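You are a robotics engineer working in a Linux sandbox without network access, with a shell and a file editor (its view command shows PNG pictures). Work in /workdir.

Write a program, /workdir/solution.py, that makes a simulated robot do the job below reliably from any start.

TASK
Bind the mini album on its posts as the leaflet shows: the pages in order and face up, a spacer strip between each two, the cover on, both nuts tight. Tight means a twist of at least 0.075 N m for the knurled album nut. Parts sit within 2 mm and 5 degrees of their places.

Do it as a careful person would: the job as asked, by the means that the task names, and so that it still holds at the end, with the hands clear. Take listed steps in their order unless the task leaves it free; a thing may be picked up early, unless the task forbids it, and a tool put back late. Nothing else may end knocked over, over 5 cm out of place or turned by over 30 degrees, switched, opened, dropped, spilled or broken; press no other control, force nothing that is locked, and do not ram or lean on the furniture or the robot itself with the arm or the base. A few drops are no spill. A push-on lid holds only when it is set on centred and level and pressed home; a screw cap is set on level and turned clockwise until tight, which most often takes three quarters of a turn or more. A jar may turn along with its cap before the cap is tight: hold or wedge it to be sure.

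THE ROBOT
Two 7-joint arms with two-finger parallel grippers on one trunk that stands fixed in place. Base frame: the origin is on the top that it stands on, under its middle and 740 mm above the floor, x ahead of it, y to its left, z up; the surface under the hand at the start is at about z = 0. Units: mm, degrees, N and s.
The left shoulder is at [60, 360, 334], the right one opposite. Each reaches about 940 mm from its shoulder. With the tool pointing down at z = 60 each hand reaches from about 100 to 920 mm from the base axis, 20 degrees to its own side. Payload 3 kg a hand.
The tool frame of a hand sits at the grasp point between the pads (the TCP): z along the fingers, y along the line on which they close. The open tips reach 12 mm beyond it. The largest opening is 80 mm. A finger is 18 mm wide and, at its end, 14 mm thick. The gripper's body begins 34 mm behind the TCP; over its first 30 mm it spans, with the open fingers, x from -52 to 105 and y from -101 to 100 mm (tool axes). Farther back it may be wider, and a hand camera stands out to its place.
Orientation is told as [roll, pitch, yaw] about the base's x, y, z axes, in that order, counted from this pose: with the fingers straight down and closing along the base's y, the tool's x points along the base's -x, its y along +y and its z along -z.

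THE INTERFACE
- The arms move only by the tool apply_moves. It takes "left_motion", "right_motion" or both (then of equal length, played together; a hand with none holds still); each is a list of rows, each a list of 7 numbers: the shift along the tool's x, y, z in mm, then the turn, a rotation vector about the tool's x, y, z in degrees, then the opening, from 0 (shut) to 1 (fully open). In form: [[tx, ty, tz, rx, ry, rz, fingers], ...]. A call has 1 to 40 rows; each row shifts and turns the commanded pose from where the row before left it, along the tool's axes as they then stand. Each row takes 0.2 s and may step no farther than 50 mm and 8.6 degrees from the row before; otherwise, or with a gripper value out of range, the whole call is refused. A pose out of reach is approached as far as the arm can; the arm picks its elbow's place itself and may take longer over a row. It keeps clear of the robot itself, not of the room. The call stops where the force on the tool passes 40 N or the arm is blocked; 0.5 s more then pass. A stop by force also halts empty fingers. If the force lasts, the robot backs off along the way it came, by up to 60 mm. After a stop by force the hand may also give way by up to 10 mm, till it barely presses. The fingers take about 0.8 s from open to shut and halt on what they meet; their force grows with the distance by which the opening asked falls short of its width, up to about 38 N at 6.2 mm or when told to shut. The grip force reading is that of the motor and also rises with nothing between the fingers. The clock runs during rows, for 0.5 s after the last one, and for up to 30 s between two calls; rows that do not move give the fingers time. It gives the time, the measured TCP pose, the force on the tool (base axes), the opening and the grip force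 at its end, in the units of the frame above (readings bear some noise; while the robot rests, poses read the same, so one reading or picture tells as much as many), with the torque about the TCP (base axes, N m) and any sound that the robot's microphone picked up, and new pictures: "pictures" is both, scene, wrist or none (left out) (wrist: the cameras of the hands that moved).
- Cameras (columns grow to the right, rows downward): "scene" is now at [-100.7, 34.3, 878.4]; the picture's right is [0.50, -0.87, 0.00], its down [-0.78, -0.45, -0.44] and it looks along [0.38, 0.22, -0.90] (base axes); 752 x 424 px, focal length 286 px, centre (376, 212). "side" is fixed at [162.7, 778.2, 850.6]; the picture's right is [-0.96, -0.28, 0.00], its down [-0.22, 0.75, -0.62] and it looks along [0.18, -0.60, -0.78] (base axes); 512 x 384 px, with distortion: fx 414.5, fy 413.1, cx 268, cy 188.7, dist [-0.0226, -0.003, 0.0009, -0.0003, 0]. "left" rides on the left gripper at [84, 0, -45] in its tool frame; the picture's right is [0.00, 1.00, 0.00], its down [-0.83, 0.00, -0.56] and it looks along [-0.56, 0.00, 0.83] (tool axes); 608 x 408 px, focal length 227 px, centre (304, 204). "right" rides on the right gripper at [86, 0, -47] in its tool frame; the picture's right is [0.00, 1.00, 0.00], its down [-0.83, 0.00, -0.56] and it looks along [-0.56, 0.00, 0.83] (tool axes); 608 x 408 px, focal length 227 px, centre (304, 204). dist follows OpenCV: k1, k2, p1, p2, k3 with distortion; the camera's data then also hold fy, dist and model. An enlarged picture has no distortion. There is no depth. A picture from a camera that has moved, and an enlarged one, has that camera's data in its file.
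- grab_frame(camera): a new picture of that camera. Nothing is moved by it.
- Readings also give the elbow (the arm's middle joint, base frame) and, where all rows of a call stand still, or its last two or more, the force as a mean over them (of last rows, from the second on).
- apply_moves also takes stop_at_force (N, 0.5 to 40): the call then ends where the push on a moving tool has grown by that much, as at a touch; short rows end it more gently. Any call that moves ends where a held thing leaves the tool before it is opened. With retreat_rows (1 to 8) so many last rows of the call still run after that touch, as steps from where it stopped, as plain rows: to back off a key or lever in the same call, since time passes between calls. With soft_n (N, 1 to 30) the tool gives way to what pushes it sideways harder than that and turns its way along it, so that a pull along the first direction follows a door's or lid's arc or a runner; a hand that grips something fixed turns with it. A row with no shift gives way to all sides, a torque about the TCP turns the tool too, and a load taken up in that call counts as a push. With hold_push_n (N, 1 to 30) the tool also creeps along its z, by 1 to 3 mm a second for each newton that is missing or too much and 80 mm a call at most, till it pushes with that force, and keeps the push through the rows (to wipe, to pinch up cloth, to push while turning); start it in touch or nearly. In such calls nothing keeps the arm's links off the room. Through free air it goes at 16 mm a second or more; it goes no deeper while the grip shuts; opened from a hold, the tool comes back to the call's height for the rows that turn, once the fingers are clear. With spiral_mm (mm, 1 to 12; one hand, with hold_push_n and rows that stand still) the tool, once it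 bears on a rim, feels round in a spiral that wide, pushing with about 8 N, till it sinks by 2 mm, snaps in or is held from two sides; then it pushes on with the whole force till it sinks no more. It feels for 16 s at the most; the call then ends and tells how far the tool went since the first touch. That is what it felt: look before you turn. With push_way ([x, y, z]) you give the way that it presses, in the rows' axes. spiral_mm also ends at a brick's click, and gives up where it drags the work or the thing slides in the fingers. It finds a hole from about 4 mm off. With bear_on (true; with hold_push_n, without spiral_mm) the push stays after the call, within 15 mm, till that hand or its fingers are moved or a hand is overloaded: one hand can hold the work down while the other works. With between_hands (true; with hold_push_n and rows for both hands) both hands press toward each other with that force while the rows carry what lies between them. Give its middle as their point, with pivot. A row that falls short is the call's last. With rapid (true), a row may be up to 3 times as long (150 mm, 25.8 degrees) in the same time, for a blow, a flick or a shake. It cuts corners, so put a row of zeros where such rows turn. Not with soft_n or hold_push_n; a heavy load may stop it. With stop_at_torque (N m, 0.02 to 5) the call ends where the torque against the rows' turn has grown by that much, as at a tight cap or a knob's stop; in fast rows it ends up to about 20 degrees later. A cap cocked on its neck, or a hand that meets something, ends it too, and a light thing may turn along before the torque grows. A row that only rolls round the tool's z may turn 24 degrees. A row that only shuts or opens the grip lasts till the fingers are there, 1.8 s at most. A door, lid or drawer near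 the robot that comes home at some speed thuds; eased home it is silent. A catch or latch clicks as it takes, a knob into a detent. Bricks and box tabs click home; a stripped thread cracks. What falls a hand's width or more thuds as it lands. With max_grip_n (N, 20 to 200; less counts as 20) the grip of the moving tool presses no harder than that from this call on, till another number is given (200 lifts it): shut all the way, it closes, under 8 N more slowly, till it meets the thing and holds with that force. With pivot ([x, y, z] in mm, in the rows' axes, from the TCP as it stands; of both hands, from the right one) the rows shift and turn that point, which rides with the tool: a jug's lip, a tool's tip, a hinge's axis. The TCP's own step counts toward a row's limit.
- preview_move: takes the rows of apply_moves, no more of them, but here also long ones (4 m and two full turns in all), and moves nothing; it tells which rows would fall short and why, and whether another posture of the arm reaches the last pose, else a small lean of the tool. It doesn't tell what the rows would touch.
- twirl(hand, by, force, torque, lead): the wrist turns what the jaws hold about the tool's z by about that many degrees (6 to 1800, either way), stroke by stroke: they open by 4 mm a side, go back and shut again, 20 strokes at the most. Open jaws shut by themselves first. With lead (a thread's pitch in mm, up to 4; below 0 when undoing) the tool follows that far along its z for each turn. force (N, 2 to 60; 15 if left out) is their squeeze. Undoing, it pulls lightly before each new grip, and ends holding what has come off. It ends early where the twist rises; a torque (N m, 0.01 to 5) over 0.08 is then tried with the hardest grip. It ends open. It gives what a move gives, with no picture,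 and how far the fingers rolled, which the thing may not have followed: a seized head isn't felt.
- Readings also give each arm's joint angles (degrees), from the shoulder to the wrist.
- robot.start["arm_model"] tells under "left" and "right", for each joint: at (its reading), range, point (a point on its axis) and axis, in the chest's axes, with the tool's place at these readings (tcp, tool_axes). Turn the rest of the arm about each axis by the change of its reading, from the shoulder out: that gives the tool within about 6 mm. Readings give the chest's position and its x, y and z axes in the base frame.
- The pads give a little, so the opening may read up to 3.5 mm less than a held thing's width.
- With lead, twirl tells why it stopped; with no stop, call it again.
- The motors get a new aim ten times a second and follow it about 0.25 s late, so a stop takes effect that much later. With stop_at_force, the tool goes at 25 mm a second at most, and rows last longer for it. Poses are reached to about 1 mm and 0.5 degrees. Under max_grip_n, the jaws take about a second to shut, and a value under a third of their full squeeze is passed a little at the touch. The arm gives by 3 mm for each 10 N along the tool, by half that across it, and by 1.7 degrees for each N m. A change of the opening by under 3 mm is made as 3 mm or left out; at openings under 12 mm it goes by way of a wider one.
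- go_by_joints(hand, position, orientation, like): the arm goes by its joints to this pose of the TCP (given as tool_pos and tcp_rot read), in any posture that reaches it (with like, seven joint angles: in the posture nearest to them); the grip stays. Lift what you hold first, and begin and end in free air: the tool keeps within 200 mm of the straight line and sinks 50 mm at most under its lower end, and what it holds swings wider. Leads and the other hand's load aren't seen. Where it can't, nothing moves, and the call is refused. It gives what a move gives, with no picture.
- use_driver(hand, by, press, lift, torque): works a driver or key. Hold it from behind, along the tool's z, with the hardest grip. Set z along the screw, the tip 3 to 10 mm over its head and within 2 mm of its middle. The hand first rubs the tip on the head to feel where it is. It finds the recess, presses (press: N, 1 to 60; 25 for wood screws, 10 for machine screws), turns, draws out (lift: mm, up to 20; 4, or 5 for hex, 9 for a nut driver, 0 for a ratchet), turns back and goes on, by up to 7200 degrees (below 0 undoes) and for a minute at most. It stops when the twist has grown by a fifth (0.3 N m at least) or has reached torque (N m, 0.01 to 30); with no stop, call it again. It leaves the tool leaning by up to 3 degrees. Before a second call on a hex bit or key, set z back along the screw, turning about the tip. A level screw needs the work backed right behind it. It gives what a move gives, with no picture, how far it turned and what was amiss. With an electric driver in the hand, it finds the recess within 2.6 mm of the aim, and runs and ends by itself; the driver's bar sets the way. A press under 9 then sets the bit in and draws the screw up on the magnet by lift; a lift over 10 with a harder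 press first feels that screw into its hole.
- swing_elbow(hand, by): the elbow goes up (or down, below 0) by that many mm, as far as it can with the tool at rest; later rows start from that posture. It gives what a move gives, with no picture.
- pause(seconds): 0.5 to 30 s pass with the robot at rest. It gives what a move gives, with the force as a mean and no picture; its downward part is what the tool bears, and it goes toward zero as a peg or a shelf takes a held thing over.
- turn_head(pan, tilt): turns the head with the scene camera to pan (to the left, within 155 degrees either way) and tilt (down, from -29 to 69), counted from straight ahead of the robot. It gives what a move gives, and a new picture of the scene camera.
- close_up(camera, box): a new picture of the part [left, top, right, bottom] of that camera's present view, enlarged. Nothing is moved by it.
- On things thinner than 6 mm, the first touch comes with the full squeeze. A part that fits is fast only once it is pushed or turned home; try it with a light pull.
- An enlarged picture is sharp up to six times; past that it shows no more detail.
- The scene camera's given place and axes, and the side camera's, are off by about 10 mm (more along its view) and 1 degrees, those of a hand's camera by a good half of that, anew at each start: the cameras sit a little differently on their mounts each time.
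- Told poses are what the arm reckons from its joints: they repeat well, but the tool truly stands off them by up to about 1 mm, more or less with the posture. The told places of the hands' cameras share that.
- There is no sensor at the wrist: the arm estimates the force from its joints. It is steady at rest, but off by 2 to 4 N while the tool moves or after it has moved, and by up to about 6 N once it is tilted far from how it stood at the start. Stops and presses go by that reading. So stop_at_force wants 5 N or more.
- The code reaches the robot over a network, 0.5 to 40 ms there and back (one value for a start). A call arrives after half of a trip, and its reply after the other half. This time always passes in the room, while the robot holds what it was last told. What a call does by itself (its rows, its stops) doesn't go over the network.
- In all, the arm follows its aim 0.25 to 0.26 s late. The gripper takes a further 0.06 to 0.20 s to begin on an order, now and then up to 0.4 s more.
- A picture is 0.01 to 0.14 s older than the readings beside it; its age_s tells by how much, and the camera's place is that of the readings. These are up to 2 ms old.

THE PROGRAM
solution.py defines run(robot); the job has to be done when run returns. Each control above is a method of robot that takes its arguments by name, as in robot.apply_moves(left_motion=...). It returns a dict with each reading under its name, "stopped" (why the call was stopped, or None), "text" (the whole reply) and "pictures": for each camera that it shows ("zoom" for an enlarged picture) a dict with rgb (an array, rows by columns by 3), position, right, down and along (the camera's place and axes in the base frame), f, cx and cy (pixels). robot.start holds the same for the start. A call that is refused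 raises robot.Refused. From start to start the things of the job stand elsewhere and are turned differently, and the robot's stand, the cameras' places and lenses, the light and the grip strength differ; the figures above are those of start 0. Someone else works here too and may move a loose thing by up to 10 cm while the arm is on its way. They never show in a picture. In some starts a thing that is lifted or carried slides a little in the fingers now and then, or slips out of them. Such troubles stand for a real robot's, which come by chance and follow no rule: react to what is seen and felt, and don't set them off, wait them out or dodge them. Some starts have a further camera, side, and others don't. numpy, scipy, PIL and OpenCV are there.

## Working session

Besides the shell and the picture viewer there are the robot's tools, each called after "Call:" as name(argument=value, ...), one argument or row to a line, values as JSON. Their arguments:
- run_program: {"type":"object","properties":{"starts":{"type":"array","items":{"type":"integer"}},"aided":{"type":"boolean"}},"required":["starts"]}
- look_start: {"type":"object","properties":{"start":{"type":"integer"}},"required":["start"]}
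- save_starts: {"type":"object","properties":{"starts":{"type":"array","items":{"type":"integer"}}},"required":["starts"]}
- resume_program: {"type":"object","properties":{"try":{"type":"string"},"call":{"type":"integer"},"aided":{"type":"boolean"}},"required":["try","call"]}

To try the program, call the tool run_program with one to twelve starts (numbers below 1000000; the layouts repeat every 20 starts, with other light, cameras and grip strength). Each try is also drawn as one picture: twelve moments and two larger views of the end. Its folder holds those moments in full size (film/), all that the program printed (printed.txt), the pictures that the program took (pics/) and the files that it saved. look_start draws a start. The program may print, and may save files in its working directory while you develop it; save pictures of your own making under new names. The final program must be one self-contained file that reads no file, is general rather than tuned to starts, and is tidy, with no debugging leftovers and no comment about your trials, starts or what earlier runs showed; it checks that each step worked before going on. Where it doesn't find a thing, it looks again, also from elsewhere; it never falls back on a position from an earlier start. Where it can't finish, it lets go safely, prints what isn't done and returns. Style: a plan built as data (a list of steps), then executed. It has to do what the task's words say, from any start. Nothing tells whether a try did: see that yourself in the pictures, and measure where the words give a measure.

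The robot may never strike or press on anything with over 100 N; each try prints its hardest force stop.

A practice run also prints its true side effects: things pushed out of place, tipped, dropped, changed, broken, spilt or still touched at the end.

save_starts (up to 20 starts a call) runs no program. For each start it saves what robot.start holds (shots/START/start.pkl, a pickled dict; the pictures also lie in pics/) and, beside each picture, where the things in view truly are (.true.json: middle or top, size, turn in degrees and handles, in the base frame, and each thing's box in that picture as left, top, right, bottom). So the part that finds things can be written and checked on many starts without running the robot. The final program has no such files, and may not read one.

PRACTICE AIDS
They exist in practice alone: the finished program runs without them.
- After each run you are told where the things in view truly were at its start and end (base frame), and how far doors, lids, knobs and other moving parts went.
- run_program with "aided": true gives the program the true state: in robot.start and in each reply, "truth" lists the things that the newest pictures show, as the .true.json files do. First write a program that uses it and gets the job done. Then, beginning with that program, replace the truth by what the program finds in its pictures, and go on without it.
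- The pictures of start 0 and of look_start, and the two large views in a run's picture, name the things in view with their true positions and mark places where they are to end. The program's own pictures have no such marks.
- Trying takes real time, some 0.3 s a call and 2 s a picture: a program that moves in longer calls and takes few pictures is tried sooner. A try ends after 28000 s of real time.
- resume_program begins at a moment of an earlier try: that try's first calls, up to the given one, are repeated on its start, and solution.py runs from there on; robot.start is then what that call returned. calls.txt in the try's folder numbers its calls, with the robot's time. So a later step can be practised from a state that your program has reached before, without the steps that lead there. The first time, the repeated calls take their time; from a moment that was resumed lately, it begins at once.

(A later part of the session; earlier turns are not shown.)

```bash
cd /workdir && grep -n -E '^(def|class) |^    def ' solution.py | head -150; grep -n -E 'open\(|pickle|truth|imwrite|\.save\(' solution.py
```

```text
52:def frame(xyz=(0, 0, 0), rpy=(0, 0, 0)):
59:def tool_frame(xyz, rpy):
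63:def nudged(pose, step):
70:def step_between(start, end):
75:def near(first, second, mm, degrees=180):
80:def raised(pose, by):
84:def placed(pose, points):
88:def within(pose, points):
92:def wrapped(angle):
96:def heading(pose):
100:def tilt(pose):
104:def levelled(pose):
108:def grid(xs, ys, z=0.0):
112:def corners(xs, ys, zs):
120:def line(start, end, count):
126:def circle(centre, radius, count):
132:def flanks(eye, centre, radius, low, high, count):
141:def plate_outline(plate, holes=True, at_foot=False):
146:    def outline(eye):
154:def posts_outline(stack_height):
156:    def outline(eye):
162:def nut_outline(eye):
174:def in_finger(local, opening, margin):
180:class View:
183:    def __init__(self, picture, arm):
194:    def camera(self):
197:    def project(self, points, mount=None):
201:    def colours(self, points):
204:    def sample(self, pixels):
210:    def shows(self, points):
222:    def find_edge(self, edge, reach, as_line=False):
249:    def misses(self, points, found, normal):
257:def strongest_line(points, contrast, steps):
271:def visible_edges(view, outline, pose):
280:def support(views, outline, pose):
293:def fit(views, outline, pose, slack, reaches):
322:def best_fit(views, outlines, poses, slack, reaches, enough=0.85):
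332:def outlines_of(name):
343:def tones(rgb, grey):
350:def ramp(value, low, high):
354:def stands_out(brightness, hue, strength):
359:def likeness(name, brightness, hue, strength):
370:def close_likeness(name, brightness, hue, strength):
377:def cell_mask(shape_test, radius):
383:def plate_template(plate, yaw):
386:    def beyond(x, y):
392:def nut_template():
397:class TopView:
403:    def __init__(self, view, height, board=None, expected=None, radius=150):
415:    def candidates(self, name, count):
433:    def sightings(self, name, count):
438:def board_grey(view, board):
449:def spot_contrast(view, pose, centres, inner, outer):
460:def hole_contrast(view, plate, pose):
464:def has_colour(view, grey, name, pose):
483:def examine(view, grey, name, pose):
506:def along_ray(view, pose, rise):
512:def same_thing(view, first, second):
517:class Board:
520:    def __init__(self, view, height=0.0):
535:    def points(self):
539:def leaflet_order(view, board):
575:def solve_mount(views, poses):
586:    def misses(x):
591:    def residuals(x):
598:def turned_toward(pose, other):
605:class Mishap(Exception):
609:class Slip(Mishap):
613:class Unfinished(Exception):
624:class Arm:
625:    def __init__(self, robot, side):
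635:    def note(self, reply):
642:    def twisted(self):
646:    def rows(self, way, pace, turn=8.0):
657:    def might_reach(self, pose):
662:    def preview(self, way):
670:    def follow(self, way, pace=40, **options):
680:    def go_by_joints(self, goal):
693:    def raise_elbow(self):
697:    def rise(self, by, pace=15, **options):
700:    def descend(self, goal, force=7):
705:    def lower(self, by, force=7):
708:    def wiggle(self, radius):
714:    def settle(self, goal, mm=0.35, degrees=0.35):
722:    def jaws(self, opening):
726:    def look(self, points=None, margin=6, most=5):
748:def sweep(stations, turn):
763:def at_least(pose, height):
783:def extent(name):
791:def size_of(name):
795:def as_gripped(name, pose):
804:def between_pads(name, pose):
813:def body_meets(hand, points):
820:def fingers_meet(hand, opening, points):
826:def sight_blocked(hand, spot, points):
832:class Job:
833:    def __init__(self, robot):
849:    def floor(self):
852:    def album_top(self):
863:    def clear(self, arm, way, load=None, over_album=True):
881:    def over_album(self, name, pose, margin=8):
887:    def route(self, arm, goal, before=(), after=(), load=None):
910:    def travel(self, arm, goal):
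916:    def make_room(self, arm):
924:    def get_ready(self, arm):
936:    def lift_clear(self, arm):
945:    def park(self, arm):
959:    def withdraw_hands(self):
965:    def survey(self):
977:    def read_leaflet(self):
987:    def calibrate(self, side):
1017:    def find_album(self):
1041:    def note_rests(self):
1050:    def heights(self, name):
1055:    def may_lie(self, name, pose):
1060:    def sightings(self, view, name, expected=None, heights=(10,)):
1072:    def remember(self, view, names, heights=(10,)):
1078:    def sight(self, view, name, expected, heights):
1083:    def forget(self, name, pose):
1086:    def where(self, name):
1103:    def grips(self, name, pose, direct, view):
1135:    def free_rests(self, name):
1140:    def choose(self, name, pose, target, verdicts, view):
1159:    def reachable_goal(self, arm, hand, load, goals):
1168:    def fetch(self, name, target):
1177:    def approach(self, name, target):
1206:    def pull_away(self, name, pose):
1229:    def look_at(self, arm, name, pose):
1244:    def pick_up(self, name, target):
1279:    def carry(self, arm, way, pace=25):
1285:    def carry_to(self, arm, goal, via=(), pace=25):
1293:    def check_load(self, arm):
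1297:    def lost(self, arm):
1304:    def look_for_fallen(self, arm, name, last):
1318:    def measure_load(self, arm, enough=0.7):
1343:    def put_down(self, arm, place):
1365:    def let_go(self, arm):
1372:    def set_aside(self, arm):
1387:    def persist(self, attempt, times=14):
1400:    def stack_height(self):
1403:    def seat(self, name):
1407:    def album_views(self, album):
1421:    def measure_posts(self, views, height):
1426:    def bind(self, name):
1430:    def bind_page(self, number):
1433:    def try_to_bind(self, name):
1449:    def thread(self, name):
1486:    def top_part(self, name):
1503:    def check_seated(self, name):
1515:    def press_spine(self):
```

```bash
cd /workdir && cat build.sh && ls src dev | head -120 && sed -n 600,782p solution.py
```

```text
#!/bin/bash
cd /workdir
if [ "$1" = final ]; then cat src/p1_vision.py src/p2_arm.py src/p3_job.py | grep -v '#D$' > solution.py
else cat src/p1_vision.py src/p2_arm.py src/p3_job.py src/dbg.py > solution.py; fi
python3 -c "import solution" && wc -l solution.py
dev:
a.jpg
a.png
b.png
c.png
cases.py
col.py
e1.py
e2.py
e23.py
e24.py
e25.py
e3.py
ed.py
exp2.py
exp3.py
exp4.py
exp5.py
exp_024.py
exp_025.py
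exp_028.py
exp_post.py
final_019.py
final_023.py
final_027.py
fit0.py
fitnut.py
geo.py
layouts.py
lg
lib0.py
lib1.py
m0.png
m1.png
mont.py
off.py
off2.py
t1.py
t106.py
t121.py
t121b.py
t122.py
t123.py
t128.py
t130.py
t131.py
t132.py
t133.py
t2.py
t3.py
t4.py
t5.py
t6.py
t7.py
t8.py
ttop.pkl
ttop.py
ttop2.py

src:
dbg.py
p1_vision.py
p2_arm.py
p3_job.py
    return pose if pose[:3, 1] @ other[:3, 1] >= 0 else pose @ frame(rpy=(0, 0, 180))


# -------------------------------------------------------------------------------- arms

class Mishap(Exception):
    """An attempt went wrong and may be made again."""


class Slip(Mishap):
    """A part has left the fingers."""


class Unfinished(Exception):
    """A step can't be completed."""


TIP = 12.0
FULL_OPENING = 80.0
SHOULDER, WRIST = np.array([60.0, 360.0, 334.0]), np.array([0.0, 0.0, -207.0])
CAMERA = np.array([86.0, 0.0, -47.0])
HAND = np.vstack([corners((-35, 35), (-101, 101), (-34, -64)), corners((-52, 105), (-50, 50), (-34, -64))])


class Arm:
    def __init__(self, robot, side):
        self.robot, self.side = robot, side
        self.outward = 1 if side == "left" else -1
        self.mount = np.eye(4)
        self.opening = FULL_OPENING
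        self.parked = False
        self.load = None
        self.note(robot.start)
        self.first_view = View(robot.start["pictures"][side], self)

    def note(self, reply):
        self.pose = tool_frame(reply[self.side + "_tool_pos"], reply[self.side + "_tcp_rot"])
        self.width = reply[self.side + "_gripper_width"]
        self.reply, self.at_rest = reply, False
        return reply["stopped"]

    @property
    def twisted(self):
        """Whether the upper arm has rolled far from the posture with the elbow straight up."""
        return abs(self.reply[self.side + "_joint angles"][2]) > 55

    def rows(self, way, pace, turn=8.0):
        rows, start = [], self.pose
        for end in way:
            shift, spin = end[:3, 3] - start[:3, 3], step_between(start, end)[3:]
            count = int(max(1, np.ceil(np.linalg.norm(shift) / pace), np.ceil(np.linalg.norm(spin) / turn)))
            for i in range(count):
                axes = nudged(start, np.r_[0, 0, 0, spin * i / count])[:3, :3]
                rows.append([float(v) for v in (*(shift @ axes / count), *(spin / count), self.opening / FULL_OPENING)])
            start = end
        return rows

    def might_reach(self, pose):
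        """A rough test that spares previews: the wrist is neither too near the shoulder nor too far."""
        reach = placed(pose, WRIST) - SHOULDER * (1, self.outward, 1)
        return np.linalg.norm(reach) > 240 and np.linalg.norm(reach[:2]) < 840

    def preview(self, way):
        """Whether the arm can go this way, and if not, whether it can stand at its end at all."""
        try:
            text = self.robot.preview_move(**{self.side + "_motion": self.rows(way, 2000, 180)})["text"]
        except self.robot.Refused:
            return False, True
        return "every row is in reach" in text, "no clear posture" not in text

    def follow(self, way, pace=40, **options):
        """Moves along the poses. Gives the reason if it did not get to the last."""
        rows = self.rows(way, pace)
        self.parked = False
        for first in range(0, len(rows), 40):
            stopped = self.note(self.robot.apply_moves(**{self.side + "_motion": rows[first:first + 40]}, **options))
            if stopped:
                return stopped
        return None if near(self.pose, way[-1], 8, 8) else "the arm fell short"

    def go_by_joints(self, goal):
        """Goes to an upright pose, into the posture with the elbow straight up. Tells whether it could."""
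        x, y = goal[:2, 3] - SHOULDER[:2] * (1, self.outward)
        bearing, yaw = float(np.degrees(np.arctan2(y, x))), float(heading(goal))
        like = [-self.outward * bearing, 0, 0, 130, 0, 50, self.outward * (yaw - bearing)]
        try:
            self.note(self.robot.go_by_joints(hand=self.side, position=goal[:3, 3].tolist(),
                                              orientation=[0, 0, yaw], like=like))
        except self.robot.Refused:
            return False
        self.parked = False
        return near(self.pose, goal, 20)

    def raise_elbow(self):
        with suppress(self.robot.Refused):
            self.note(self.robot.swing_elbow(hand=self.side, by=200))

    def rise(self, by, pace=15, **options):
        return self.follow([raised(self.pose, by)], pace, **options)

    def descend(self, goal, force=7):
        """Goes down to a pose, or till it touches. Gives the height left."""
        self.follow([goal], 3, stop_at_force=force)
        return self.pose[2, 3] - goal[2, 3]

    def lower(self, by, force=7):
        return self.descend(raised(self.pose, -by), force)

    def wiggle(self, radius):
        """Circles about its place while pressing down lightly, to get a hole past a ledge."""
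        turns = np.linspace(0, 4 * np.pi, 17)
        steps = [radius * np.array([np.cos(a), np.sin(a), 0, 0, 0, 0.5 * np.sin(1.5 * a)]) for a in turns]
        self.follow([nudged(self.pose, step) for step in steps] + [self.pose], hold_push_n=5)

    def settle(self, goal, mm=0.35, degrees=0.35):
        """Creeps to a pose against the joints' friction."""
        for _ in range(6):
            step = step_between(self.pose, goal)
            if near(self.pose, goal, mm, degrees):
                break
            self.follow([nudged(self.pose, step * (0.7 if near(self.pose, goal, 1.5, 1.5) else 1))], 15)

    def jaws(self, opening):
        self.opening = opening
        self.follow([self.pose])

    def look(self, points=None, margin=6, most=5):
        """A new picture, enlarged to the points and a margin in mm around them, if given.

        Pictures lag behind the readings, so the arm comes to rest first.
        """
        if not self.at_rest:
            self.note(self.robot.pause(seconds=0.5))
            self.at_rest = True
        if points is None:
            reply = self.robot.grab_frame(camera=self.side)
        else:
            first = self.first_view
            points = (points[:, None] + corners(*[(-margin, margin)] * 3)).reshape(-1, 3)
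            pixels = first.project(placed(first.tool, within(self.pose, points)), self.mount)
            size = np.array(first.rgb.shape[1::-1], float)
            low, high = np.clip(pixels.min(0), 0, size), np.clip(pixels.max(0), 0, size)
            box = size * max(((high - low) / size).max(), 1 / most)
            low = np.clip((low + high - box) / 2, 0, size - box)
            reply = self.robot.close_up(camera=self.side, box=[float(v) for v in (*low, *(low + box))])
        return View(next(iter(reply["pictures"].values())), self)


def sweep(stations, turn):
    """Poses along straight legs between stations, turning evenly about the vertical."""
    start, end = stations[0], stations[-1]
    lean = step_between(start, frame(rpy=(0, 0, -turn)) @ end)[3:]
    places = np.array([station[:3, 3] for station in stations])
    marks = np.r_[0, np.cumsum(np.linalg.norm(np.diff(places, axis=0), axis=1) + 1)]
    marks /= marks[-1]
    way = []
    for share in np.union1d(marks[1:], np.linspace(0, 1, int(abs(turn) // 60) + 2)[1:]):
        pose = frame(rpy=(0, 0, turn * share)) @ nudged(start, np.r_[0, 0, 0, lean * share])
        pose[:3, 3] = [np.interp(share, marks, axis) for axis in places.T]
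        way.append(pose)
    return way


def at_least(pose, height):
    return raised(pose, max(0, height - pose[2, 3]))


# --------------------------------------------------------------------------------- job

Load = namedtuple("Load", "name pose")
Pick = namedtuple("Pick", "key arm grip rest")
LOOK_RISE, PULL = 62.0, 28.0
NUT_GRIP, NUT_FOOT, NUT_CLEARANCE = 4.0, (0, 0, -NUT_HEIGHT), 2 * NUT_RADIUS + 12
# Degrees and N m. Weaker fingers slip before the first twist is reached; the last is still tight.
TWIRLS = [(360, 0.15), (720, 0.15), (720, 0.15), (720, 0.15), (360, 0.15),
          (360, 0.125), (360, 0.125), (360, 0.105), (720, 0.105), (360, 0.105)]
CALIBRATION_VIEWS = [
    ((0, 0, 70), (0, 0, 90)), ((0, 35, 60), (0, 30, 90)), ((-55, 10, 60), (0, 0, 90)),
    ((50, 10, 60), (0, 0, 90)), ((0, -15, 80), (0, -20, 90)), ((0, -30, 150), (0, 0, 90)),
    ((0, 0, 70), (0, 0, 175)), ((5, 0, 70), (0, 0, 0)), ((0, 0, 70), (0, 0, -90)),
]
```

```bash
cd /workdir && sed -n 1240,1699p solution.py
```

```text
        self.forget(name, seen)
        self.known[name].insert(0, seen)
        return seen, view

    def pick_up(self, name, target):
        pick, pose, view = self.approach(name, target)
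        arm, (width, _, thickness) = pick.arm, size_of(name)
        arm.opening = width + 14
        arm.follow([raised(as_gripped(name, pose) @ pick.grip, rise) for rise in (45, 20)], 25)
        close = arm.look(placed(pose, extent(name)))
        if name == "nut":
            above_board = pose[2, 3] - thickness - self.floor
            start = along_ray(view, pose, -above_board) if abs(above_board) < 4 else pose
            pose, share = fit([close], nut_outline, start, (3, 3, 3, 0.5, 0.5, 0.01), (2, 1, 0.6, 0.4))
        else:
            pose, _ = best_fit([view, close], outlines_of(name), [pose], (3, 3, 4, 3, 3, 3), (3, 2, 1, 0.6))
            share = max(support([close], outline, pose) for outline in outlines_of(name))
        if share < 0.5:
            arm.rise(LOOK_RISE - 20)
            raise Mishap(f"the {name} has moved")
        pose = as_gripped(name, pose)
        hand = pose @ pick.grip
        arm.settle(raised(hand, 13), 0.5 if name == "nut" else 1.0, 1.0)
        flat = name != "nut" and pose[2, 3] - thickness < self.floor + 2.5
        arm.descend(raised(hand, -1.5 * flat))
        overlap = -within(pose, placed(arm.pose, (0, 0, TIP)))[2]
        if overlap > (5 if name == "nut" else 1.5):
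            arm.jaws(0)
        if abs(arm.width - width + 1) > 3.5:
            arm.jaws(width + 14)
            arm.rise(LOOK_RISE)
            self.bad_grips.add(pick.key)
            raise Mishap(f"the fingers did not get hold of the {name}")
        self.forget(name, pose)
        self.bad_grips.clear()
        arm.load = Load(name, between_pads(name, np.linalg.inv(arm.pose) @ pose))
        self.carry(arm, [raised(arm.pose, 25)], 10)
        return pick

    def carry(self, arm, way, pace=25):
        stopped = arm.follow(way, pace)
        self.check_load(arm)
        if stopped:
            raise Mishap("the move ended early: " + stopped)

    def carry_to(self, arm, goal, via=(), pace=25):
        """Carries the load to the goal, by way of the given poses if the arm can."""
        for first, *after in ([*via, goal], [goal]):
            way = self.route(arm, first, after=after, load=arm.load)
            if way:
                return self.carry(arm, way + after, pace)
        raise Mishap("there is no way with this grip")

    def check_load(self, arm):
        if "left the tool" in (arm.reply["stopped"] or "") or arm.width < size_of(arm.load.name)[0] - 6:
            self.lost(arm)

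    def lost(self, arm):
        name, last = arm.load.name, arm.pose @ arm.load.pose
        arm.load = None
        arm.jaws(FULL_OPENING)
        self.look_for_fallen(arm, name, last)
        raise Slip(f"the {name} slipped out of the fingers")

    def look_for_fallen(self, arm, name, last):
        """Looks for a part below the place where the hand last had it."""
        arm.follow([at_least(arm.pose, self.floor + 90)], 25)
        arm.opening = FULL_OPENING
        for back, rpy in product((0, 50), ((0, 25, 0), (0, 10, 0), (0, 10, 90), (0, 25, -90))):
            spot = tool_frame((*last[:2, 3], self.floor + 170), rpy) @ frame((-40 + back, 0, 0))
            if self.travel(arm, spot):
                view = arm.look()
                pose = self.sight(view, name, last, self.heights(name))
                if pose is not None:
                    self.forget(name, pose)
                    self.known[name].insert(0, pose)
                return

    def measure_load(self, arm, enough=0.7):
        """Finds how the part sits in the fingers."""
        name, expected = arm.load.name, arm.pose @ arm.load.pose
        points = placed(expected, extent(name))
        views = [arm.look(points)]
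        if name == "nut":
            views[0].finger_margin = -0.5
        else:
            far = points[np.argsort(within(arm.pose, points)[:, 0])[:4]]
            views.append(arm.look(np.vstack([far, far + 0.35 * (expected[:3, 3] - far.mean(0))])))
        slides = sorted(product((0, -7, 7, -15, 15), (0, -2.5, 2.5), (0, -6, 6, -14, 14)),
                        key=lambda slide: np.abs(slide) @ (1, 2, 1))
        starts = [arm.pose @ frame((x, 0, TIP - 3 + z), (0, pitch, 0)) @ frame((0, 0, 3 - TIP)) @ arm.load.pose
                  for x, z, pitch in slides]
        slack = (5, 5, 3, 8, 8, 5)
        rough = best_fit(views, outlines_of(name), starts, slack, (4, 2, 1, 0.6, 0.4))
        pose, share = max(rough, best_fit(views, outlines_of(name), [rough.pose], slack, (2.5, 1.5, 1, 0.6, 0.4)),
                          key=lambda result: result.support)
        if share < enough:
            arm.follow([arm.pose])
            self.check_load(arm)
            raise Mishap(f"the {name} can't be made out in the fingers")
        arm.load = Load(name, np.linalg.inv(arm.pose) @ pose)
        return pose

    def put_down(self, arm, place):
        """Lays the load down at that pose, or lower, unless something else lies there."""
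        name = arm.load.name
        self.carry_to(arm, raised(place @ np.linalg.inv(arm.load.pose), 25))
        try:
            self.measure_load(arm)
        except Mishap:
            if arm.load is None:
                raise
        goal = raised(place @ np.linalg.inv(arm.load.pose), 12)
        if not (arm.preview([goal, raised(goal, -12)])[0] and self.clear(arm, [arm.pose, goal, raised(goal, -12)])):
            goal = raised(arm.pose, -10)
        self.carry(arm, [goal], 10)
        lowest = placed(arm.pose @ arm.load.pose, extent(name))[:, 2].min()
        arm.lower(lowest - self.floor + 2, 6)
        pose = arm.pose @ arm.load.pose
        if placed(pose, extent(name))[:, 2].min() > self.floor + RISER_HEIGHT + 2.5:
            self.carry(arm, [raised(arm.pose, 20)], 10)
            raise Mishap("the place to lay it down is taken")
        self.let_go(arm)
        self.known[name].insert(0, levelled(pose))

    def let_go(self, arm):
        name, arm.load = arm.load.name, None
        arm.rise(0.6)
        arm.jaws(size_of(name)[0] + 10)
        arm.follow([raised(arm.pose, 15), at_least(raised(arm.pose, 15), self.floor + 80)], 15)
        arm.opening = FULL_OPENING

    def set_aside(self, arm):
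        """Frees a hand that still holds something."""
        if arm.load is None:
            return
        name = arm.load.name
        arm.follow([at_least(arm.pose, self.floor + 76)], 10)
        for rest in sorted(self.free_rests(name), key=lambda rest: np.linalg.norm(rest[:3, 3] - arm.pose[:3, 3])):
            place = turned_toward(rest, arm.pose @ arm.load.pose) @ frame((0, 0, size_of(name)[2]))
            with suppress(Mishap):
                self.put_down(arm, place)
            if arm.load is None:
                return
        arm.lower(arm.pose[2, 3] - self.floor - TIP, 6)
        self.let_go(arm)

    def persist(self, attempt, times=14):
        for _ in range(times):
            try:
                return attempt()
            except Mishap as mishap:
                print("  Trying again:", mishap)
                for arm in (self.left, self.right):
                    self.set_aside(arm)
        raise Unfinished("it went wrong too often")

    # ---- threading the parts

    @property
    def stack_height(self):
        return sum(size_of(name)[2] for name in self.stack)

    def seat(self, name):
        plate = KINDS[name].plate
        return self.album @ frame((-plate.hole_x, 0, self.stack_height + plate.thickness))

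    def album_views(self, album):
        """Two pictures along the posts, from either side of their line."""
        arm, views = self.right, []
        arm.opening = FULL_OPENING
        album = turned_toward(album, np.eye(4))
        points = placed(album, np.vstack([corners((-46, 9), (-HALF_LENGTH, HALF_LENGTH), (self.stack_height,)),
                                          corners((0,), (-HOLE_Y, HOLE_Y), (POST_HEIGHT,))]))
        for x in (-30, 32):
            for y in (0, -20, -40):
                if self.travel(arm, album @ tool_frame((x, y, POST_HEIGHT + 38), (0, 0, 90))):
                    views.append(arm.look(points, margin=8))
                    break
        return views

    def measure_posts(self, views, height):
        posts = fit(views, posts_outline(height), self.album, (0.7, 0.7, 0.01, 0.01, 0.01, 0.7), (2, 1.2, 0.7, 0.5))
        if posts.support > 0.45:
            self.album = posts.pose

    def bind(self, name):
        self.persist(lambda: self.try_to_bind(name))
        self.stack.append(name)

    def bind_page(self, number):
        self.bind(self.order[number])

    def try_to_bind(self, name):
        def seated_hand(load):
            seat = self.seat(name)
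            seats = [seat, seat @ frame(rpy=(0, 0, 180))] if name == "spacer" else [seat]
            hands = [seat @ np.linalg.inv(load.pose) for seat in seats]
            return [raised(hand, 2) for hand in hands if abs(wrapped(heading(hand) - 90)) < 90]

        self.fetch(name, seated_hand)
        try:
            self.thread(name)
        except Slip:
            if self.top_part(name) is None:
                raise
            self.known[name] = [pose for pose in self.known[name] if not near(pose, self.seat(name), 40)]
        self.check_seated(name)

    def thread(self, name):
        arm, thickness = self.right, size_of(name)[2]
        seat = self.seat(name)
        if name == "spacer" and abs(wrapped(heading(seat @ np.linalg.inv(arm.load.pose)) - 90)) > 90:
            seat = seat @ frame(rpy=(0, 0, 180))
        travel = POST_HEIGHT - self.stack_height
        holes = corners([KINDS[name].plate.hole_x], (-HOLE_Y, HOLE_Y), [-thickness])

        def hand_at(gap):
            return raised(seat, travel + gap) @ np.linalg.inv(arm.load.pose)

        aside = np.clip(within(self.album, (arm.pose @ arm.load.pose)[:3, 3])[1], -115, 115)
        beside_posts = [frame(self.album[:3, :3] @ (-15, y, 0)) @ hand_at(9) for y in (aside, 0)]
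        self.carry_to(arm, hand_at(9), via=beside_posts)
        for _ in range(3):
            self.measure_load(arm)
            if tilt(hand_at(0)) > 8 or not arm.preview([hand_at(6), hand_at(3 - travel)])[0]:
                raise Mishap(f"the {name} has shifted too far in the fingers")
            arm.settle(hand_at(7), 0.8, 0.5)
            for gap in (4, 1.5, -2, -5):
                if arm.descend(hand_at(gap)) > 2:
                    break
            self.check_load(arm)
            pose = self.measure_load(arm, enough=0.55)
            ends = within(self.album, placed(pose, holes))
            if ends[:, 2].max() < POST_HEIGHT - 3 and np.hypot(ends[:, 0], np.abs(ends[:, 1]) - HOLE_Y).max() < 2.5:
                break
            self.carry(arm, [raised(arm.pose, 14)], 6)
        else:
            raise Mishap(f"the {name}'s holes did not find the posts")
        for radius in (0.7, 1.3, None):
            gap = arm.descend(hand_at(-travel - 1.5)) - 1.5
            if gap < 2.5 + TRINKET_HEIGHT * (name == "spacer") or radius is None or arm.width < size_of(name)[0] - 6:
                break
            arm.wiggle(radius)
        self.let_go(arm)

    def top_part(self, name):
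        """How far that part hangs above its seat and how it tilts, or None if it isn't on the posts."""
        plate, views = KINDS[name].plate, self.album_views(self.album)
        seat, spine = self.seat(name), frame((plate.hole_x, 0, 0))
        starts = [seat @ spine @ frame((0, 0, rise), (0, -droop, 0)) @ np.linalg.inv(spine)
                  for rise, droop in ((0, 0), (4, 0), (5, 6), (10, 12), (18, 15), (26, 15), (12, 0), (30, 0))]
        outline = plate_outline(plate, holes=False)
        pose, share = best_fit(views, [outline], starts, (1, 1, 3, 3, 3, 1), (3, 2, 1, 0.6), 0.8)
        x, y, hang = within(seat @ spine, (pose @ spine)[:3, 3])
        if share < 0.55 or np.hypot(x, y) > 3.5 or not -2 < hang < POST_HEIGHT - self.stack_height - 2:
            return None
        grey = board_grey(self.overview, self.board)
        if (share < 0.8 or hang < -1) and not any(has_colour(view, grey, name, pose) for view in views):
            return None
        self.measure_posts(views, self.stack_height + plate.thickness + max(0, hang))
        return hang, tilt(pose)

    def check_seated(self, name):
        """Makes sure that the part lies on the stack, pressing it down if it hangs.

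        What little gap is left after that, the nuts will close.
        """
        for leeway in (1.8, 1.8, 3.0, 3.0):
            top = self.top_part(name)
            if top and top[0] < leeway and top[1] < 2 * leeway:
                return
            self.press_spine()
        raise Unfinished(f"the {name} does not lie flat on the stack")

    def press_spine(self):
        arm = self.right
        arm.opening = 0
        for y in (0, -15):
            if self.travel(arm, turned_toward(self.album @ frame((6, 0, 0)), np.eye(4))
                           @ tool_frame((0, y, POST_HEIGHT + TIP + 3), (0, 0, 90))):
                arm.lower(POST_HEIGHT + 3 - self.stack_height, 9)
                arm.follow([at_least(arm.pose, self.floor + 80)], 15)
                return

    # ---- the nuts

    def nut_at(self, side, height):
        """The pose of a nut on a post, with its underside at that height above the back."""
        return frame(placed(self.album, (0, side * HOLE_Y, height + NUT_HEIGHT)))

    def hand_on_nut(self, side, height, yaw):
        return self.nut_at(side, height) @ tool_frame((0, 0, NUT_GRIP), (0, 0, yaw))

    def screw_on(self, side):
        self.persist(lambda: self.turn_tight(side, self.set_nut_on(side), POST_HEIGHT - 1))
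        self.nuts_on.append(side)

    def retighten(self, side):
        """Tightening one nut can ease the other."""
        arm = self.right
        arm.opening = NUT_CLEARANCE
        self.make_room(arm)
        yaw = self.twirling_yaw(side)
        if not self.travel(arm, self.hand_on_nut(side, self.stack_height + 15, yaw)):
            raise Unfinished("the way to the nut was blocked")
        arm.descend(self.hand_on_nut(side, self.stack_height, yaw))
        arm.settle(self.hand_on_nut(side, self.stack_height, yaw), 0.5, 0.5)
        self.turn_tight(side, yaw, self.stack_height)

    def twirling_yaw(self, side):
        """A heading of the hand over a post that leaves the wrist room for its strokes."""
        for yaw in (90, 135, 160):
            strokes = [self.hand_on_nut(side, self.stack_height, yaw + by) for by in (0, -50, 0, 30)]
            above = self.hand_on_nut(side, POST_HEIGHT + 8, yaw)
            if self.route(self.right, above, after=strokes, load=self.right.load):
                return yaw
        return 135

    def set_nut_on(self, side):
        """Sets a nut level on the tip of a post. Gives the hand's heading."""
        arm = self.right
        self.fetch("nut", lambda load: [self.hand_on_nut(side, POST_HEIGHT, yaw) for yaw in (90, 135)])
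        yaw = self.twirling_yaw(side)
        self.carry_to(arm, self.hand_on_nut(side, POST_HEIGHT + 8, yaw), pace=10)

        def hand_at(gap):
            nut = self.nut_at(side, POST_HEIGHT + gap)
            hand = self.hand_on_nut(side, POST_HEIGHT + gap, yaw)
            return frame(placed(nut, NUT_FOOT) - placed(hand @ arm.load.pose, NUT_FOOT)) @ hand

        for gaps in ((7, 4), (1.5,)):
            self.measure_load(arm)
            x, y, z = arm.load.pose[:3, 3]
            if tilt(arm.load.pose) > 3.5 or np.hypot(x, y) > 1.5 or z > NUT_GRIP + 4:
                raise Mishap("the nut has shifted in the fingers")
            for gap in gaps:
                self.carry(arm, [hand_at(gap)], 5)
        arm.settle(hand_at(1.5))
        arm.descend(hand_at(-3.5), 6)
        self.check_load(arm)
        return yaw

    def twirl(self, by, twist):
        """Turns the nut under the right hand. Tells whether the twist rose, and how far the fingers rolled.

        Where the arm is cramped, the strokes are short, and some headings leave no room for them at all.
        """
        arm, way, rolled = self.right, np.sign(by), 0
        headings = [heading(arm.pose) + change for change in (-15, 12, -30, 25)]
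        for _ in range(8):
            stopped = arm.note(self.robot.twirl(hand=arm.side, by=float(by - way * rolled), force=15, torque=twist,
                                                lead=float(way * THREAD_PITCH))) or ""
            arm.opening, arm.load = arm.width, None
            rolled += abs(arm.reply["fingers rolled"])
            if "no room" in stopped:
                arm.jaws(NUT_CLEARANCE)
                if not headings:
                    break
                turned = tool_frame(arm.pose[:3, 3], (0, 0, headings.pop(0)))
                arm.follow([turned])
                arm.settle(turned, 0.5, 1)
            elif stopped or rolled > abs(by) - 90 or arm.width < 2 * NUT_RADIUS + 1:
                break
        return "rose" in stopped, rolled

    def nut_height(self, side, expected):
        """How high the nut's underside stands above the back, or None if it isn't on its post."""
        arm = self.right
        for rise in (0, 20):
            if rise:
                arm.rise(rise)
            view = arm.look(placed(self.nut_at(side, expected), extent("nut")))
            view.finger_margin = 1.0
            starts = [self.nut_at(side, expected + off) for off in (0, 2, -2, 4)]
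            pose, share = best_fit([view], [nut_outline], starts, (1, 1, 3, 4, 4, 1), (2.5, 1.5, 1, 0.6, 0.4), 0.75)
            x, y, z = within(self.album, placed(pose, NUT_FOOT))
            if share > 0.5 and np.hypot(x, y - side * HOLE_Y) < 3:
                return z
        return None

    def turn_tight(self, side, yaw, height):
        """Runs the nut down its post till it bears on the cover and a further twirl can't turn it."""
        arm, jams = self.right, 0
        for by, twist in TWIRLS:
            rose, rolled = self.twirl(by, twist)
            height = self.nut_height(side, max(self.stack_height, height - THREAD_PITCH * rolled / 360))
            if height is None:
                self.look_for_fallen(arm, "nut", self.nut_at(side, self.stack_height))
                raise Mishap("the nut did not take the thread")
            stalled, down = rose and rolled < 45, height < self.stack_height + 3
            if stalled and down:
                arm.rise(30)
                return
            arm.settle(self.hand_on_nut(side, height, yaw), 0.5, 0.5)
            jams = jams + 1 if stalled else 0
            if jams == 2:
                break
        if down:
            arm.rise(30)
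            raise Unfinished("the nut does not come tight")
        self.take_nut_off()
        raise Mishap("the nut does not run down its post")

    def take_nut_off(self):
        arm = self.right
        for _ in range(6):
            self.twirl(-720, 0.15)
            if arm.width < 2 * NUT_RADIUS + 1:
                arm.opening, arm.load = 0, Load("nut", np.linalg.inv(tool_frame((0, 0, NUT_GRIP), (0, 0, 0))))
                return self.carry(arm, [raised(arm.pose, 12)], 5)
        arm.rise(30)
        raise Unfinished("the nut is jammed on its post")

    def clear_hands(self):
        for arm in (self.left, self.right):
            self.set_aside(arm)
            self.park(arm)


Step = namedtuple("Step", "what action arguments")


def build_plan():
    plan = [
        Step("draw the hands back", Job.withdraw_hands, ()),
        Step("find the board and the parts", Job.survey, ()),
        Step("read the leaflet", Job.read_leaflet, ()),
        Step("calibrate the right camera", Job.calibrate, ("right",)),
        Step("calibrate the left camera", Job.calibrate, ("left",)),
        Step("find the posts", Job.find_album, ()),
    ]
    for number in range(len(PAGE_COLOURS)):
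        if number:
            plan.append(Step(f"put on spacer {number}", Job.bind, ("spacer",)))
        plan.append(Step(f"put on page {number + 1}", Job.bind_page, (number,)))
    return plan + [
        Step("put on the cover", Job.bind, ("cover",)),
        Step("screw the first nut tight", Job.screw_on, (-1,)),
        Step("screw the second nut tight", Job.screw_on, (1,)),
        Step("make sure the first nut is still tight", Job.retighten, (-1,)),
        Step("clear the hands", Job.clear_hands, ()),
    ]


def run(robot):
    job, plan = Job(robot), build_plan()
    for number, step in enumerate(plan):
        print(f"Step {number + 1}: {step.what}")
        try:
            step.action(job, *step.arguments)
        except (Unfinished, Mishap, robot.Refused) as trouble:
            print("Stopped:", trouble)
            print("Not done:", "; ".join(step.what for step in plan[number:]))
            try:
                job.clear_hands()
            except (Unfinished, Mishap, robot.Refused) as trouble:
                print("The hands could not be cleared:", trouble)
            return
    print("The album is bound.")
```

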